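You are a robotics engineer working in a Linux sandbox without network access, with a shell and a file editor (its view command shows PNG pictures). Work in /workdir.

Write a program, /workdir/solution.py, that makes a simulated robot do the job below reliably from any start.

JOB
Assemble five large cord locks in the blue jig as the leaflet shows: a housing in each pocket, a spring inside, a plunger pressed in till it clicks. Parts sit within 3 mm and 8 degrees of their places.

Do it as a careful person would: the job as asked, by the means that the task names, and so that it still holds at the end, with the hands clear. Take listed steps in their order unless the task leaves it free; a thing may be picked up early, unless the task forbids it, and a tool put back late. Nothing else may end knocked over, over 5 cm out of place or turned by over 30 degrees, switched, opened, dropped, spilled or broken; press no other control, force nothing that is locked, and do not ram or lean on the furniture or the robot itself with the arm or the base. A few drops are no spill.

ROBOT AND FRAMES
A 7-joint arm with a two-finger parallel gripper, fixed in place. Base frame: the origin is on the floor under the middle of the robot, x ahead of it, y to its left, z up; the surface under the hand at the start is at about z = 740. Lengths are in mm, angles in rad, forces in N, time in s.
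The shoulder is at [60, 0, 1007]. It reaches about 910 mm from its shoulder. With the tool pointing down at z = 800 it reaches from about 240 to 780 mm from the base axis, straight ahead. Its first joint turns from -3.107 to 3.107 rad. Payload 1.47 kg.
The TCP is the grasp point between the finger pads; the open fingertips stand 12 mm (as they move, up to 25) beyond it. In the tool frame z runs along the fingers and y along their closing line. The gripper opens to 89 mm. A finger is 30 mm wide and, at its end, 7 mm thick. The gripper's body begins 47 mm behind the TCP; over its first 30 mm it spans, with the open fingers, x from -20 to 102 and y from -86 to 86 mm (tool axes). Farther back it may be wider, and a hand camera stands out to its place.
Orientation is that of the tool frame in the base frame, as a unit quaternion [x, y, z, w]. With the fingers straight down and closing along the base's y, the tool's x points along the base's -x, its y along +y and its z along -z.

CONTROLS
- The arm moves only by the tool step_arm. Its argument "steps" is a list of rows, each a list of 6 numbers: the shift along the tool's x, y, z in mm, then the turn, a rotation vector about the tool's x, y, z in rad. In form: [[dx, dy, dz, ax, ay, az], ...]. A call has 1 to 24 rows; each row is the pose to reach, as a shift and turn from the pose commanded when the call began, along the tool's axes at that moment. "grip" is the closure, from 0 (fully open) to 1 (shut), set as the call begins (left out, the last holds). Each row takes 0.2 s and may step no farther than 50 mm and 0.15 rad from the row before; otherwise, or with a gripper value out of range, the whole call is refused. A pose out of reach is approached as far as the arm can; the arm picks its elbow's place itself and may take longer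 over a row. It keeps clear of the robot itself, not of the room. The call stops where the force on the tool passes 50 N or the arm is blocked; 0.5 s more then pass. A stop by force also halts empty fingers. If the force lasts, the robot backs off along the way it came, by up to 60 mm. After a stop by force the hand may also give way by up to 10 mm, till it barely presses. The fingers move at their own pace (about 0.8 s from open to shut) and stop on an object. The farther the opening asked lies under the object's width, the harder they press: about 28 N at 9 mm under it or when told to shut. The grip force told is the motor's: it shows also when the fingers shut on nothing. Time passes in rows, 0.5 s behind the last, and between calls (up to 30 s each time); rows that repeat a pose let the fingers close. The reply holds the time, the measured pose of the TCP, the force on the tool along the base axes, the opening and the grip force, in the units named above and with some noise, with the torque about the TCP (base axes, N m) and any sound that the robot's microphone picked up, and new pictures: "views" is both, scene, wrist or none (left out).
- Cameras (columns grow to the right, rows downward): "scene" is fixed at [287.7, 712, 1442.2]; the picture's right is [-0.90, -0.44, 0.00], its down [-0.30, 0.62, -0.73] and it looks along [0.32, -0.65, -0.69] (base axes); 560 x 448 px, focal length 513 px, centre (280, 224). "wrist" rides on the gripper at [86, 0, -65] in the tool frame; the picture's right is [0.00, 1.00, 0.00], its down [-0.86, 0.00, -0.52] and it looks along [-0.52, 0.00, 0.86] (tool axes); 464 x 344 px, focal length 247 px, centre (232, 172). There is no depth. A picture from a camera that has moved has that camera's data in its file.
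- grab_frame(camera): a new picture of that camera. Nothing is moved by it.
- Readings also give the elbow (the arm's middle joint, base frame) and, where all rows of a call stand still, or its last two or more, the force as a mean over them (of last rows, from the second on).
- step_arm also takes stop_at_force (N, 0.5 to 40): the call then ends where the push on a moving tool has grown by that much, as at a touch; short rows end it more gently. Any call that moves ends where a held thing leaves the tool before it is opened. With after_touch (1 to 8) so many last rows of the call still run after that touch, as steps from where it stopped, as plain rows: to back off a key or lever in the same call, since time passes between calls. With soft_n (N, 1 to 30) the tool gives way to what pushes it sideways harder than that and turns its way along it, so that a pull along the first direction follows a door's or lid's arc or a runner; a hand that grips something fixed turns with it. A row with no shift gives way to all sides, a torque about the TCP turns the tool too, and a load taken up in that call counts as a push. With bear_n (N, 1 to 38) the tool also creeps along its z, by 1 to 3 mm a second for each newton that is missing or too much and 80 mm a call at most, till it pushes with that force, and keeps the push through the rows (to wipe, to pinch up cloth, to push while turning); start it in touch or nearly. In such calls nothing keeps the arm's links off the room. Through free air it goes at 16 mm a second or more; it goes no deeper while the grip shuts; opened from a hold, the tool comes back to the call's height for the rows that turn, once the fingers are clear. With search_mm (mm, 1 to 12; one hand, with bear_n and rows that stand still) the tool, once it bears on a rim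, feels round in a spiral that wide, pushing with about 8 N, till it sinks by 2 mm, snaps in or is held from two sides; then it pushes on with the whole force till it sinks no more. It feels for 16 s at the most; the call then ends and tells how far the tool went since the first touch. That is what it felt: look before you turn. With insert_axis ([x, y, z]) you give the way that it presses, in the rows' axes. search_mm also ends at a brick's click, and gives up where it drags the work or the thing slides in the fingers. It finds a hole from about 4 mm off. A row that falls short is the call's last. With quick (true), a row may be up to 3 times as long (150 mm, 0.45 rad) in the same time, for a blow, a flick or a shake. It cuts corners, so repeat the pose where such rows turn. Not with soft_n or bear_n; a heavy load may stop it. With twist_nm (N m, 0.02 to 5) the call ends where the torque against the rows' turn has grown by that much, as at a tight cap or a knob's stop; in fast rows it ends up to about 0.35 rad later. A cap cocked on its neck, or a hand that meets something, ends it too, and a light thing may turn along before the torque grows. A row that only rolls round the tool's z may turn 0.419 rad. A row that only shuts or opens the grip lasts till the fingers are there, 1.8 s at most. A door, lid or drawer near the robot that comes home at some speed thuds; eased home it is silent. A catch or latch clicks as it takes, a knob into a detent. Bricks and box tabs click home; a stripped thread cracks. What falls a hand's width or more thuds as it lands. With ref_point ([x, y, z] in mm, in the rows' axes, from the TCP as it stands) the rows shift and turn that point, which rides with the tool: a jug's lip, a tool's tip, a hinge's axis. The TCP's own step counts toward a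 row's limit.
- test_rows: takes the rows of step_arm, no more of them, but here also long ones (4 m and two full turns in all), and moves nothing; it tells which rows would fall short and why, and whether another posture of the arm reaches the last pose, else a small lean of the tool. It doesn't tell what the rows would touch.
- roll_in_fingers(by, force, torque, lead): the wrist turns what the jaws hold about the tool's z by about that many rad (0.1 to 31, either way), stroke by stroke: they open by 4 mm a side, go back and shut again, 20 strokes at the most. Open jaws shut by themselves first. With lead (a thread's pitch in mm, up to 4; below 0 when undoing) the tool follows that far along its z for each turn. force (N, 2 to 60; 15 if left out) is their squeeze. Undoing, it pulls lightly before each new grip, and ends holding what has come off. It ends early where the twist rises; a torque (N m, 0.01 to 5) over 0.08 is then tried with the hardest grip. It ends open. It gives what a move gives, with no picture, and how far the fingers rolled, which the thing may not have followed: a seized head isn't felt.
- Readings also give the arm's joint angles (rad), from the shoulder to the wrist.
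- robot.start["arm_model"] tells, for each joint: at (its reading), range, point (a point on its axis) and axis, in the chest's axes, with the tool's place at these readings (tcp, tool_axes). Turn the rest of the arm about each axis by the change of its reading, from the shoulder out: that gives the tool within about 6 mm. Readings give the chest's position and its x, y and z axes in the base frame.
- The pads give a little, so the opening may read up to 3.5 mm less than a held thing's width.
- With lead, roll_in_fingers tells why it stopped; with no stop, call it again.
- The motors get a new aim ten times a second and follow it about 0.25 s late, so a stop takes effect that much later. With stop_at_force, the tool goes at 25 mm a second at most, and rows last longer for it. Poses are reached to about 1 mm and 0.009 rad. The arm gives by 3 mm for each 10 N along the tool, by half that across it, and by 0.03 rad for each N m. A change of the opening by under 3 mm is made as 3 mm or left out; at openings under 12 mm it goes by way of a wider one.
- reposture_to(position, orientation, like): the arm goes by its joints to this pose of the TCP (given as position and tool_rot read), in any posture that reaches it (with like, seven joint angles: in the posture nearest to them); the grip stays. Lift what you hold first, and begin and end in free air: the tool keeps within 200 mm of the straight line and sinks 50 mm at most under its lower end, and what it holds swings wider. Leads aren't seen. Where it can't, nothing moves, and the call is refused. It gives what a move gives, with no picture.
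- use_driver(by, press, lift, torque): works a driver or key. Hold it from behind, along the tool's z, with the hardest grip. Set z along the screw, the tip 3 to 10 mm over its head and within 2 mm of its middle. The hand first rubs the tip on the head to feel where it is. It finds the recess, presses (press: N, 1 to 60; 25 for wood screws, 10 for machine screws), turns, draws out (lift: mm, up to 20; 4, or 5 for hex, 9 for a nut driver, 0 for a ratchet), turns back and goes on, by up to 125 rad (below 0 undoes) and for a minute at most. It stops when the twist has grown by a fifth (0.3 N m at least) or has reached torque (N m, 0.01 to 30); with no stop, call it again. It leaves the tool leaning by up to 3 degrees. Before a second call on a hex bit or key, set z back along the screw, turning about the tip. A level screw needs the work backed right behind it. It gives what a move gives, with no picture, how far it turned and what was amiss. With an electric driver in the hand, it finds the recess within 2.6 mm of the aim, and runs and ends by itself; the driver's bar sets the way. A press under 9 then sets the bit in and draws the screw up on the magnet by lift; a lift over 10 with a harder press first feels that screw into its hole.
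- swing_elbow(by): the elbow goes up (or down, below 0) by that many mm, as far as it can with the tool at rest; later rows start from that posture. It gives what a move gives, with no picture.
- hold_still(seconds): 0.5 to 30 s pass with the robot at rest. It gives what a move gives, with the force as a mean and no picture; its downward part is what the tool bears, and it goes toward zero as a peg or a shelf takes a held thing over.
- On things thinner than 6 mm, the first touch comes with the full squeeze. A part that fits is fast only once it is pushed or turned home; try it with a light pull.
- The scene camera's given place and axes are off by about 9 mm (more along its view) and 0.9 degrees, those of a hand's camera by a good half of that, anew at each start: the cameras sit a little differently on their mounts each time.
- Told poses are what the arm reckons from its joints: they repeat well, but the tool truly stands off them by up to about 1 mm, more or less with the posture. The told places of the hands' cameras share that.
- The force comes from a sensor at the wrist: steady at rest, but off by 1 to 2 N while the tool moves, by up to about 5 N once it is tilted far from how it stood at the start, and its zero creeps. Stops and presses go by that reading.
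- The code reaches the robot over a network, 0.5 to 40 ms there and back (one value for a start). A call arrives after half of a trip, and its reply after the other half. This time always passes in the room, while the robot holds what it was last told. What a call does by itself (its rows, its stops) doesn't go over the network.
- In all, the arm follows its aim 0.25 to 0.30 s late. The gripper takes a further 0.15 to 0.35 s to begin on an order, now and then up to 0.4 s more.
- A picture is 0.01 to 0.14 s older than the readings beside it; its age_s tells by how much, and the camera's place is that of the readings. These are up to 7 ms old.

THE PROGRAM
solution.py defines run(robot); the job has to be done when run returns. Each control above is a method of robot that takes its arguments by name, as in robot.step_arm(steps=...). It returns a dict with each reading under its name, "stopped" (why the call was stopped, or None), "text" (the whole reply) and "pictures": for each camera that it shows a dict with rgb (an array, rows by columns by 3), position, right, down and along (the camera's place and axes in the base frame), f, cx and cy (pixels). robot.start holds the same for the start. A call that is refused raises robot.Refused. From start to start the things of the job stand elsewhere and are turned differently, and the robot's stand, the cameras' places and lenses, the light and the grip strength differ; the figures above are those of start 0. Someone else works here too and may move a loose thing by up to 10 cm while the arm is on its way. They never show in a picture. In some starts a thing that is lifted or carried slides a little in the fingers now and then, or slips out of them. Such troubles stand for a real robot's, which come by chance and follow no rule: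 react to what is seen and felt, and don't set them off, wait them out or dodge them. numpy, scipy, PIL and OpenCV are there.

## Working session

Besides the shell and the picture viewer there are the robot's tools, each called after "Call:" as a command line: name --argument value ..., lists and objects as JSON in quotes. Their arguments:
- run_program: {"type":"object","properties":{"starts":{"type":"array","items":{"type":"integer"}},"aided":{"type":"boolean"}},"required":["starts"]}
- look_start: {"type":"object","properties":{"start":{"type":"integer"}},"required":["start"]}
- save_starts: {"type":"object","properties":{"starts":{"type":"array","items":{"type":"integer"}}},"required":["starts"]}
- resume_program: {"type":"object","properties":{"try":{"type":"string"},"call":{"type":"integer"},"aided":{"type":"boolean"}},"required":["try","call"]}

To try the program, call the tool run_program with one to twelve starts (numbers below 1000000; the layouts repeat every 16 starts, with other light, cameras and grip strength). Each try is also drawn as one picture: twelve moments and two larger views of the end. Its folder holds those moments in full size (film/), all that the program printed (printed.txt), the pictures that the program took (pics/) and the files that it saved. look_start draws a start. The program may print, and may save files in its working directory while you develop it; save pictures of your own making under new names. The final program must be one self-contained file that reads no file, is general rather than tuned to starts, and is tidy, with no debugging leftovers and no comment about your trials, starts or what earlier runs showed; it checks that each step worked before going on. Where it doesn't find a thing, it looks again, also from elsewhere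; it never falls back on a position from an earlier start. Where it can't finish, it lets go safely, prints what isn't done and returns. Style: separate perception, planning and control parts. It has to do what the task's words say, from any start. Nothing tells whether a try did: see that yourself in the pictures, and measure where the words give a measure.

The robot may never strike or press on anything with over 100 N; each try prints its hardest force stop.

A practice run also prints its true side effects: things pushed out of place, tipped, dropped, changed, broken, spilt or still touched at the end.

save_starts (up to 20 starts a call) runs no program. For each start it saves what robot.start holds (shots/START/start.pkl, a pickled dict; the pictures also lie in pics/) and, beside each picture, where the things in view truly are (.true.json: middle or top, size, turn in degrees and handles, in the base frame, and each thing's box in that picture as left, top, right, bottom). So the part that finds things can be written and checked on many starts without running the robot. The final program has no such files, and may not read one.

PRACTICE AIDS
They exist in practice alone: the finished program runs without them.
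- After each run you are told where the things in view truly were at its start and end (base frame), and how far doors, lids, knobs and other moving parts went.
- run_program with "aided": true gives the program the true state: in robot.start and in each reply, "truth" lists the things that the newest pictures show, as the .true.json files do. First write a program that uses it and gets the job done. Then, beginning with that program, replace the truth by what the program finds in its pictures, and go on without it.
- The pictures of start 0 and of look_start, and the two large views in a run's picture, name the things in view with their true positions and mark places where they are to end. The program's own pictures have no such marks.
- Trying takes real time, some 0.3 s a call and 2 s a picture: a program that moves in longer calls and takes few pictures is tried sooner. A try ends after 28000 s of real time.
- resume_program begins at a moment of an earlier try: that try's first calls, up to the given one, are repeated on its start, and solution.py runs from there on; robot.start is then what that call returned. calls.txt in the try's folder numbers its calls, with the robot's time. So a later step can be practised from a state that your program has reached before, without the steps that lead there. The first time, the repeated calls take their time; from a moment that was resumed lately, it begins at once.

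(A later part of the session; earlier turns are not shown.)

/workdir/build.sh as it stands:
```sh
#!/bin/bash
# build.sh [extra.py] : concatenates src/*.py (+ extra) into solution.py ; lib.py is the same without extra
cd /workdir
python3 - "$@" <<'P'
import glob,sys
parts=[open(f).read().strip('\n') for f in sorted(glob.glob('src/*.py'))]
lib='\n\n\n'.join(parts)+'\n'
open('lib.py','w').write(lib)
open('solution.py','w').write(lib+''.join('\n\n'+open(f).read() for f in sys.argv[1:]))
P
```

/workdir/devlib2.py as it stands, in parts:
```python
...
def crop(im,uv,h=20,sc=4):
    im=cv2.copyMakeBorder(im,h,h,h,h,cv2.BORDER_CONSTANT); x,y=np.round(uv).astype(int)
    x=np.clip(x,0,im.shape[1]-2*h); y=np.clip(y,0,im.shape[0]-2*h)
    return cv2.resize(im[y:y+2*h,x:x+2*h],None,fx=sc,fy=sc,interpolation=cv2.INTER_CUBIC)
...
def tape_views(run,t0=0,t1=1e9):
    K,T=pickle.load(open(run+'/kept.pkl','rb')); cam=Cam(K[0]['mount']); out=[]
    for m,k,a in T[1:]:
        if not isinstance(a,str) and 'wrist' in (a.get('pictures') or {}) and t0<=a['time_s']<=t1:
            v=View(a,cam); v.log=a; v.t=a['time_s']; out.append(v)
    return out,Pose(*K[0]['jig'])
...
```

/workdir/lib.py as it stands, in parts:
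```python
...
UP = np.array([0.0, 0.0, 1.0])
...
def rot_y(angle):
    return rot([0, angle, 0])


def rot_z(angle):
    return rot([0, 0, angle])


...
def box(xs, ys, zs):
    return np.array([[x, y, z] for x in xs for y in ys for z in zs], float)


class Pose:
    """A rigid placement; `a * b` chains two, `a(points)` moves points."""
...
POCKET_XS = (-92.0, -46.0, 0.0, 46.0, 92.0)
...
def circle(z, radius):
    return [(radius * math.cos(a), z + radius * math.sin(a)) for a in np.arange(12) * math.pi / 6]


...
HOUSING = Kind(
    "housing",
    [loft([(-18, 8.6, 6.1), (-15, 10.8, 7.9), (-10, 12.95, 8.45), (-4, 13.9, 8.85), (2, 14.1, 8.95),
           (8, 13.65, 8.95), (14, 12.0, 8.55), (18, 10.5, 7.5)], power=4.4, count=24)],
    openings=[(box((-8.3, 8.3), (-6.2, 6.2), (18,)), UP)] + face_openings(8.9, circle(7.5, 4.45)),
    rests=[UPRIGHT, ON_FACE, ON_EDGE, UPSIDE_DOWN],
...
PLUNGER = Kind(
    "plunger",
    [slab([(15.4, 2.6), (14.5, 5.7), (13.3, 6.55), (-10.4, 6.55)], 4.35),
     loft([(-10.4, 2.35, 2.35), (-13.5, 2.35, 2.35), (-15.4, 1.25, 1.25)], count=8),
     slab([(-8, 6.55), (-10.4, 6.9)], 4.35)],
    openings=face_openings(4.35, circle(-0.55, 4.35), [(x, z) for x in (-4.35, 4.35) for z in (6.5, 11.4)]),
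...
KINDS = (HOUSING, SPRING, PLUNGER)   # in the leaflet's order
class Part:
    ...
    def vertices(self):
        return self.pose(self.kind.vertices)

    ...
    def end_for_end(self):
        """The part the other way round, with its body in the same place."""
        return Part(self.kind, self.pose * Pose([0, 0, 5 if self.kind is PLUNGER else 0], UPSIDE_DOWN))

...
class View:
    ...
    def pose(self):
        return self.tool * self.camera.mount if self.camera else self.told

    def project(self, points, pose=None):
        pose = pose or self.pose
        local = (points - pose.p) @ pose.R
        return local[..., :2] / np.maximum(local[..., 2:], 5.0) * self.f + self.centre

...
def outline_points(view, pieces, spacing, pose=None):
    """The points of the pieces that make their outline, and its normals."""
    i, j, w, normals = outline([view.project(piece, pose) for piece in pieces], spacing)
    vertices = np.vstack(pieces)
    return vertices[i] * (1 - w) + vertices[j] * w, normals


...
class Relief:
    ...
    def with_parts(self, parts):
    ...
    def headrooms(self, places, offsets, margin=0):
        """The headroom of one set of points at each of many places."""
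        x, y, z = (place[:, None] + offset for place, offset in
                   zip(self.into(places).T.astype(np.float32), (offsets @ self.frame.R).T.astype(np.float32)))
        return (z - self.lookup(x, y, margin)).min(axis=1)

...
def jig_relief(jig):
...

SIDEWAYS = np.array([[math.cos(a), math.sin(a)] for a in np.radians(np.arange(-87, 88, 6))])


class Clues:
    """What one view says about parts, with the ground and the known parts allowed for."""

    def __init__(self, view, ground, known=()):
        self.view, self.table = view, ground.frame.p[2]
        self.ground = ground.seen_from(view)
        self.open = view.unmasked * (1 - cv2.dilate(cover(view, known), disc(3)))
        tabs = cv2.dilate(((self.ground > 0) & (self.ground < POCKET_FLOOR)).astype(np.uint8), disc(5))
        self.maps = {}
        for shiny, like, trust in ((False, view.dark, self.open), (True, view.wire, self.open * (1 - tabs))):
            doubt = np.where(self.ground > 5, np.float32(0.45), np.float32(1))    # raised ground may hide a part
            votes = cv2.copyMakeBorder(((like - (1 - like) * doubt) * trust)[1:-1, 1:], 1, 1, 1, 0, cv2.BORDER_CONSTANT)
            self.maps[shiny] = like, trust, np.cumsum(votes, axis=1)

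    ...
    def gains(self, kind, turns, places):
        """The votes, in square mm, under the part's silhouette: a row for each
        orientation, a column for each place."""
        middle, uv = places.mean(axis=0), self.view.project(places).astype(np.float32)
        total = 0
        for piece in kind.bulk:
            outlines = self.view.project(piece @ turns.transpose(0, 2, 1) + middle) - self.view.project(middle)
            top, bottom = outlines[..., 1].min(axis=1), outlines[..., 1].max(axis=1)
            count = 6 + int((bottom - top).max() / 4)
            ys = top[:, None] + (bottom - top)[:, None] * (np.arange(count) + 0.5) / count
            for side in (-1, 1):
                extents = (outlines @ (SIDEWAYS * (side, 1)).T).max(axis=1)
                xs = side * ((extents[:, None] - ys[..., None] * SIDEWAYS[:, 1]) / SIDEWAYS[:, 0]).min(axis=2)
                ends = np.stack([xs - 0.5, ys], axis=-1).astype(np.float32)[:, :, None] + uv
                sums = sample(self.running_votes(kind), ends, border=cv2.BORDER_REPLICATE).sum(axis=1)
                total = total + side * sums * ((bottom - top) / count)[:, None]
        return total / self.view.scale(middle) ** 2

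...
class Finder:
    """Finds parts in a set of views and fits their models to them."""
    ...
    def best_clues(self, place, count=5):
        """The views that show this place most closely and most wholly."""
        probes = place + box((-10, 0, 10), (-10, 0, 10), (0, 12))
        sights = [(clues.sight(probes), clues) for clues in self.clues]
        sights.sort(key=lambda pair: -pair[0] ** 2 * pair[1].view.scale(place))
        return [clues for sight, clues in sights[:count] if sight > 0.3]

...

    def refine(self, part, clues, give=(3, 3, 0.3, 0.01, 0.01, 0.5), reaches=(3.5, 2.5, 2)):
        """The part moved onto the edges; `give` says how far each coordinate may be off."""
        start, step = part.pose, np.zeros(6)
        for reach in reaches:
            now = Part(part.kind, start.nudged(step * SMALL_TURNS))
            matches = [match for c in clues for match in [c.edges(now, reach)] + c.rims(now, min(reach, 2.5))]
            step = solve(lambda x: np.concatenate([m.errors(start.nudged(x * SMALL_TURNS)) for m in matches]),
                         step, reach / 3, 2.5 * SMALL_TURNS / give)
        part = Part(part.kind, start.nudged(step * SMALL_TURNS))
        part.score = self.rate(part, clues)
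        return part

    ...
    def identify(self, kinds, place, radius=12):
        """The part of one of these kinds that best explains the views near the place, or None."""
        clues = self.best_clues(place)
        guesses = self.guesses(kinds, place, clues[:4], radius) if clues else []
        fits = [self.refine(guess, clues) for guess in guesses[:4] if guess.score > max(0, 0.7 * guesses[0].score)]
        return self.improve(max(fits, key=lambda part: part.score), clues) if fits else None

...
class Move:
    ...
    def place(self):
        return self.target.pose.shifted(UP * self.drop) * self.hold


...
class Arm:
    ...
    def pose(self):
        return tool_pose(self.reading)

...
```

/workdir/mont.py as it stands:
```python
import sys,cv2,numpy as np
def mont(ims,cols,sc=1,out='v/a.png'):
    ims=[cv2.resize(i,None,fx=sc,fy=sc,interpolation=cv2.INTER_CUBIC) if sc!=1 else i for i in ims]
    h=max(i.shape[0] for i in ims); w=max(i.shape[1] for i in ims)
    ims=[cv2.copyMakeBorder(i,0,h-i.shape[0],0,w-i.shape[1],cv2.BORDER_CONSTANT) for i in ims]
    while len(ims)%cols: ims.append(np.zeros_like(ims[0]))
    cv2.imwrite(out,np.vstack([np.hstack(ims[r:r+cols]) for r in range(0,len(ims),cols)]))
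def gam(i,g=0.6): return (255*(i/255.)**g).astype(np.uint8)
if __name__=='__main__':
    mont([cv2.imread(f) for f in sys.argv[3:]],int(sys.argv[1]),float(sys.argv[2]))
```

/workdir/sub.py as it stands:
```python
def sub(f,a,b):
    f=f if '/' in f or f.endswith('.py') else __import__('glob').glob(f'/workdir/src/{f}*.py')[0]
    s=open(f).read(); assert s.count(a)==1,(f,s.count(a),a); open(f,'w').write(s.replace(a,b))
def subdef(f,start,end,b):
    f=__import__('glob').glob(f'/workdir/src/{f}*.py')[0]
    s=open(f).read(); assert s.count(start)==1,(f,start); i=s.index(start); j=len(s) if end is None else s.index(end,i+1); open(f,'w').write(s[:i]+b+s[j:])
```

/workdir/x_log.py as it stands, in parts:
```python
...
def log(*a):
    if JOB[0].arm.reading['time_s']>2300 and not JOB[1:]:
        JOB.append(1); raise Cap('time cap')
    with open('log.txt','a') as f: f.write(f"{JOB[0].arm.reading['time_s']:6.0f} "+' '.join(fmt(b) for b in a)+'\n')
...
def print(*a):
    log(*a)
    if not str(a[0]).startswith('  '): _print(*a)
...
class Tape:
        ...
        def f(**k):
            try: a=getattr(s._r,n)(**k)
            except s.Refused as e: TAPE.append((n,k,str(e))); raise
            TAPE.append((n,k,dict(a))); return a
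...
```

```bash
cd /workdir && cp -r src v/src_020 && python3 - <<'E'
from sub import *
sub('26','''        orientation, a column for each place."""
        middle, uv = places.mean(axis=0), self.view.project(places).astype(np.float32)
''','''        orientation, a column for each place. Each row may have places of its own."""
        middle, uv = places.reshape(-1, 3).mean(axis=0), self.view.project(places).astype(np.float32)[..., None, :, :]
''')
sub('26','''SIDEWAYS = np.array([[math.cos(a), math.sin(a)] for a in np.radians(np.arange(-87, 88, 6))])
''','''SIDEWAYS = np.array([[math.cos(a), math.sin(a)] for a in np.radians(np.arange(-87, 88, 6))])
ALL_TURNS = np.array([rot_z(2.4 * k) @ rot_y(math.acos(1 - (k + 0.5) / 60)) @ rot_z(spin * math.pi / 9)
                      for k in range(120) for spin in range(9)])    # spread evenly, up to a half turn about z
LOOSE = (3, 3, 2, 0.4, 0.4, 0.5)     # how far a leaning part may be from its guess
''')
sub('26','''        self.ground = ground
        self.clues''','''        self.ground, self.support = ground, ground.with_parts(known)
        self.clues''')
sub('26','''    def refine(self''','''    def tumbles(self, kind, place, clues, radius=10):
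        """Guesses for a part that has fallen and may lean any way: the best few that differ."""
        grid = place + box(*[np.arange(-radius, radius + 0.1, 2)] * 2, (0,))
        skin = np.vstack([kind.vertices[::3 if kind is HOUSING else 1] * (0.9, 0.9, share) for share in (0.95, 0.6, 0.2)])
        places = np.array([grid - UP * self.support.headrooms(grid, skin @ R.T)[:, None] for R in ALL_TURNS])
        gains = sum(c.gains(kind, ALL_TURNS, places) for c in clues) / len(clues)
        found = []
        for i in np.argsort(-gains.max(axis=1))[:100]:
            if all(np.abs(np.diag(ALL_TURNS[i].T @ other.pose.R)).min() < 0.87 for other in found):
                found.append(Part(kind, Pose(places[i, gains[i].argmax()], ALL_TURNS[i]), gains[i].max()))
        return found[:5]

    def refine(self''')
E
./build.sh x_log.py; cat > t_tumble.py <<'E'
from devlib2 import *
from mont import gam
import sys
CASES=[('020_start99',191,200,(640,80),HOUSING,(1,1,0,0,0)),('020_start99',200,206,(640,80),HOUSING,(1,1,0,0,0)),('020_start99',496,506,(640,80),HOUSING,(1,1,0,0,0)),
('020_start101',183,193,(640,130),HOUSING,(1,1,0,0,0)),('020_start101',212,219,(640,130),HOUSING,(1,1,0,0,0)),('020_start101',292,309,(640,130),HOUSING,(1,1,0,0,0)),('020_start101',408,417,(645,130),HOUSING,(1,1,0,0,0)),
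('020_start9',5,62,(645,-331),PLUNGER,(0,)*5),('020_start9',90,96,(645,-331),PLUNGER,(0,)*5),('020_start9',192,211,(645,-331),PLUNGER,(0,)*5),('020_start106',121,129,(530,-426),HOUSING,(1,0,0,0,0))]
rows=[]
for rn,t0,t1,xy,kind,counts in CASES:
    V,J=tape_views('runs/'+rn,t0,t1); g=jig_relief(J)
    known=[Part(k,J*Pose([x,0,k.seat])) for x,c in zip(POCKET_XS,counts) for k in KINDS[:c]]
    T=[t for v in V for t in v.log['truth'] if t['name']=='large '+kind.name and np.linalg.norm(np.array(t['centre'])[:2]-xy)<15][-1]
    F=Finder(V,g,known); place=np.r_[np.array(T['centre'][:2])+(3,-2),765]; cl=F.best_clues(place)
    d=lambda p:f"{p.kind.name[0]} {p.score:.2f} {(p.pose.p-T['centre']).round(1)} tilt{math.degrees(math.acos(p.pose.R[2,2])):.0f} {np.round(p.detail,2)}"
    old=F.identify([HOUSING,PLUNGER],place); print(rn,t0,len(cl),'true',T['centre'],T['tilt'],'\n   old',d(old))
    t=time.time(); G=sorted([x for k in (HOUSING,PLUNGER) for x in F.tumbles(k,place,cl[:4])],key=lambda p:-p.score); t1_=time.time()-t
    G=[x for x in G if x.score>0.7*G[0].score]
    fits=[F.refine(F.refine(x,cl,LOOSE,(5,4,3)),cl,LOOSE,(3,2)) for x in G]; fits+=[F.refine(max(fits,key=lambda p:p.score).end_for_end(),cl,LOOSE)]
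    best=max(fits,key=lambda p:p.score); print('   new',d(best),[round(f.score,2) for f in fits],f'{t1_:.1f} {time.time()-t:.1f}s',flush=True)
    ims=[]
    for c in (cl+cl+cl)[:3]:
        v=c.view; uv=np.round(v.project(np.array(T['centre'],float))); im=crop(gam(v.rgb[:,:,::-1].copy(),0.7),uv,40,3)
        for p,col in ((old,(0,0,255)),(best,(0,255,0))):
            for q in v.project(outline_points(v,[p.pose(x) for x in p.kind.pieces],2)[0]): cv2.circle(im,tuple(np.round((q-uv+40.5)*3).astype(int)),1,col,-1)
        ims.append(im)
    rows.append(np.hstack(ims))
rows.append(rows[0]*0)
cv2.imwrite('v/a.png',np.vstack([np.hstack(rows[i:i+2]) for i in range(0,len(rows)-1,2)]))
E
python3 t_tumble.py
```

```text
020_start99 191 3 true [645.0, 79.0, 771.0] 74 
   old h 0.21 [ -1.5  -0.3 -11.1] tilt90 [0.3  0.6  0.94 0.5 ]
   new h 0.77 [-0.9 -1.2 -2. ] tilt79 [0.85 0.58 0.95 0.07] [0.57, 0.77, 0.49, 0.66, 0.65, 0.57] 2.2 3.1s
020_start99 200 2 true [645.0, 79.0, 771.0] 74 
   old h 0.40 [-4.5 -3.8 -9.7] tilt91 [0.5  0.6  0.97 0.33]
   new h 1.00 [-0.9 -1.  -1.2] tilt77 [0.91 0.96 0.97 0.05] [1.0, 0.46, 0.64, 0.63, 0.65, 0.49] 1.8 2.3s
020_start99 496 3 true [645.0, 79.0, 771.0] 75 
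   old h 0.45 [-0.4 -1.3 -0.3] tilt90 [0.65 0.22 0.96 0.08]
   new h 0.95 [-0.9 -0.6 -0.9] tilt77 [0.91 0.88 0.96 0.08] [0.95, 0.82, 0.66, 0.63, 0.42, 0.59] 1.6 2.6s
020_start101 183 3 true [640.0, 131.0, 769.0] 55 
   old h 0.55 [-1.5  0.9 -8. ] tilt90 [0.6  0.6  0.94 0.04]
   new h 0.82 [ 0.6  1.2 -0.2] tilt56 [0.73 0.95 0.93 0.  ] [0.82, 0.68, 0.77, 0.72, 0.77, 0.22, 0.18, 0.17, 0.19, 0.11, 0.75] 2.5 3.8s
020_start101 212 3 true [640.0, 131.0, 769.0] 55 
   old h 0.64 [-0.2  1.9 -6.4] tilt97 [0.76 0.44 0.92 0.  ]
   new h 0.92 [0.4 0.8 0.7] tilt52 [0.81 0.97 0.95 0.  ] [0.92, 0.58, 0.72, 0.75, 0.77, 0.31, 0.27, 0.23, 0.14, 0.23, 0.77] 1.9 3.2s
020_start101 292 3 true [647.0, 131.0, 771.0] 77 
   old h 0.64 [-0.2  0.7  0.8] tilt90 [0.68 0.79 0.9  0.15]
   new h 0.88 [0.  0.5 0.1] tilt79 [0.9  0.95 0.9  0.15] [0.88, 0.29, 0.63, 0.31, 0.27, 0.44] 2.6 3.3s
020_start101 408 2 true [647.0, 131.0, 771.0] 74 
   old h 0.65 [0.5 1.2 0.7] tilt90 [0.78 0.47 0.95 0.11]
   new h 0.48 [0.9 1.  2.2] tilt98 [0.77 0.06 0.95 0.1 ] [0.47, 0.43, 0.47, 0.48, 0.36, 0.39] 1.9 2.3s
020_start9 5 5 true [643.0, -330.0, 762.0] 8 
   old p 0.47 [-1.2 -1.3  5.3] tilt180 [0.54 0.6  0.93 0.11]
   new p 0.49 [-0.1 -0.2 -1.2] tilt10 [0.59 0.6  0.87 0.1 ] [0.41, 0.19, 0.19, 0.21, 0.45, 0.49] 2.2 3.1s
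020_start9 90 2 true [643.0, -330.0, 762.0] 8 
   old p 0.38 [-0.8 -1.1  0.2] tilt0 [0.47 0.6  0.83 0.01]
   new p 0.63 [-1.1 -0.5  3.6] tilt171 [0.72 0.6  0.88 0.01] [0.62, 0.41, 0.63, 0.19, 0.26, 0.62] 1.1 1.4s
020_start9 192 4 true [647.0, -332.0, 754.0] 70 
   old p 0.66 [-0.4 -0.1 -0.4] tilt72 [0.62 0.94 0.85 0.02]
   new p 0.56 [-4.5 -4.2  2.3] tilt100 [0.64 0.62 0.87 0.02] [0.39, 0.29, 0.41, 0.22, 0.52, 0.56] 1.7 2.7s
020_start106 121 3 true [533.0, -429.0, 758.0] 0 
   old h 0.65 [-0.3  0.6  0. ] tilt0 [0.71 0.99 0.91 0.44]
   new h 0.31 [-2.9  2.  -4.1] tilt46 [0.37 0.66 0.91 0.24] [0.31, 0.21, 0.21, 0.22, 0.15, 0.16] 1.5 2.2s
```

View /workdir/v/a.png

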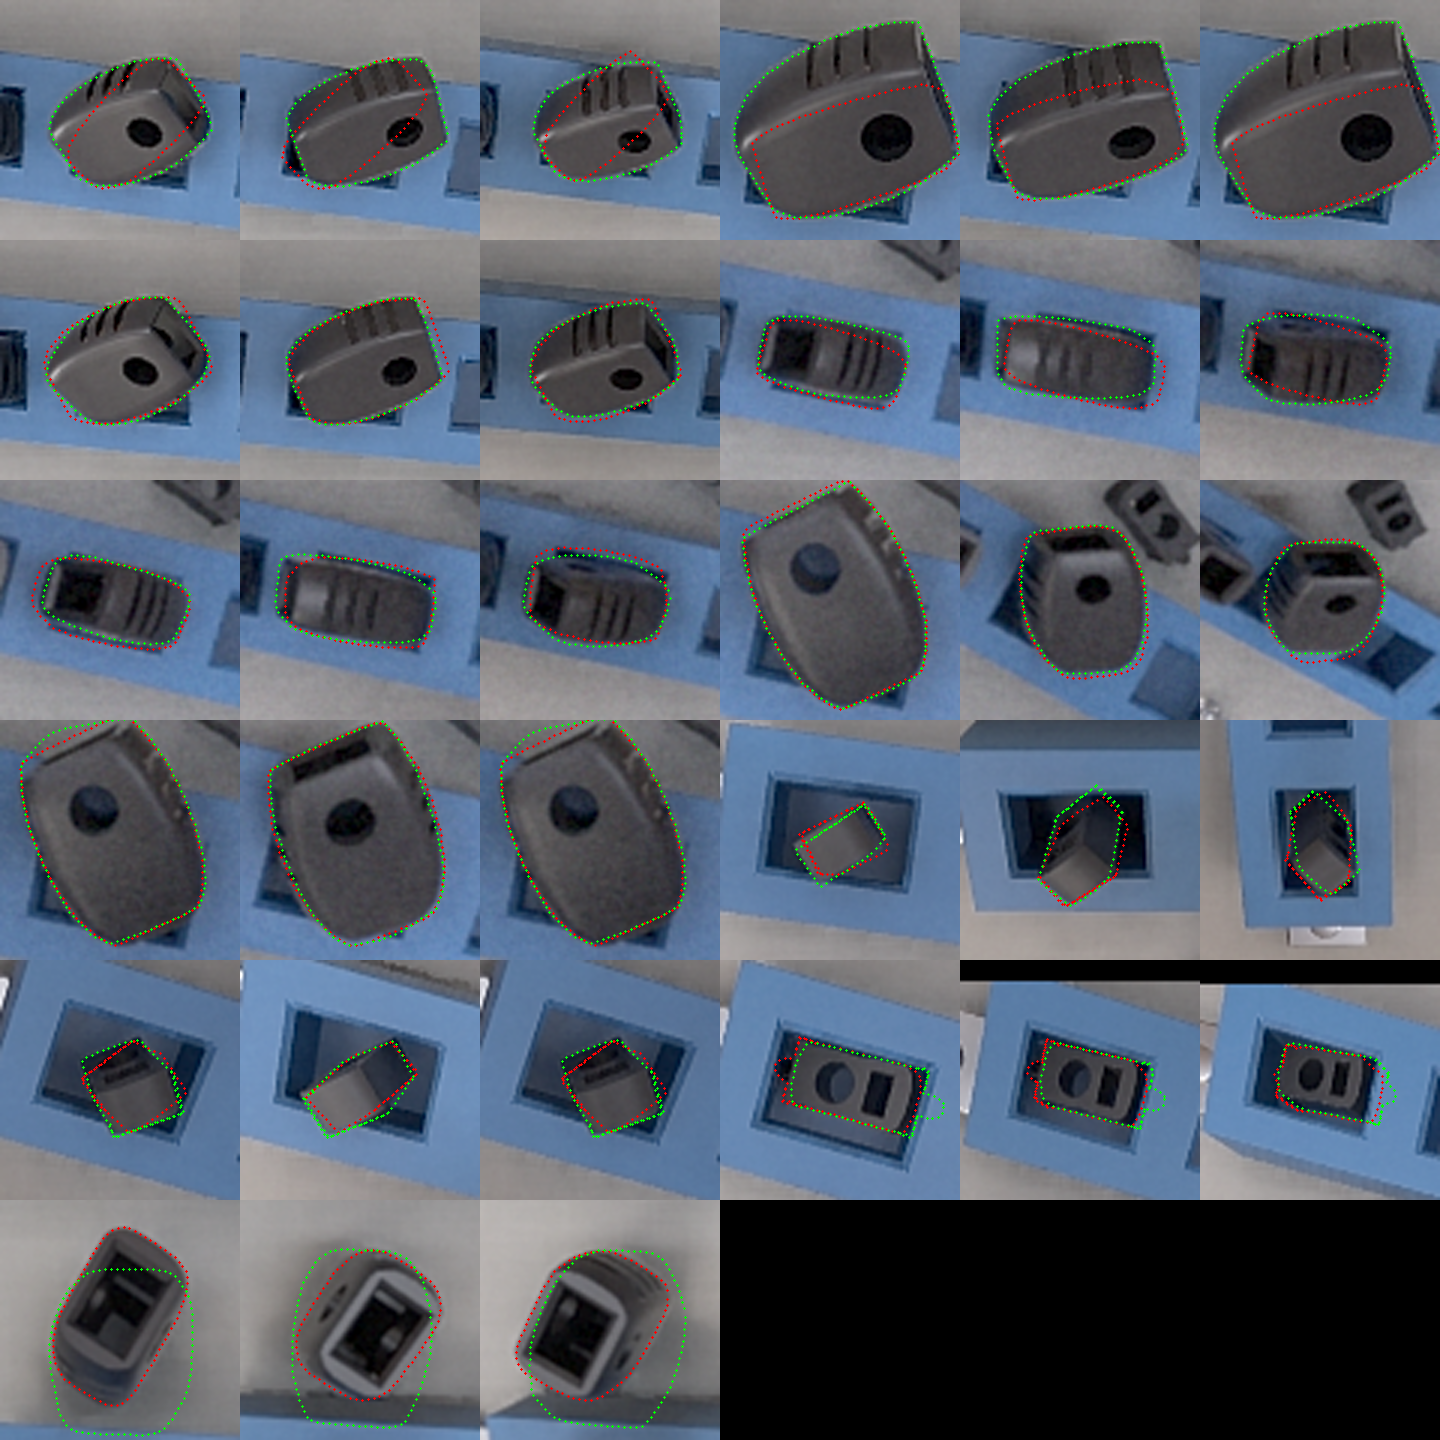

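```bash
cd /workdir && wc -l src/*.py
```

```text
    16 src/00_head.py
    75 src/10_geometry.py
   178 src/15_shapes.py
   223 src/20_views.py
   122 src/22_jig.py
   191 src/24_bench.py
   210 src/26_parts.py
   114 src/28_world.py
   179 src/30_kinematics.py
   273 src/32_grasps.py
   140 src/40_arm.py
    43 src/45_pilot.py
   134 src/50_handling.py
   244 src/60_job.py
  2142 total
```

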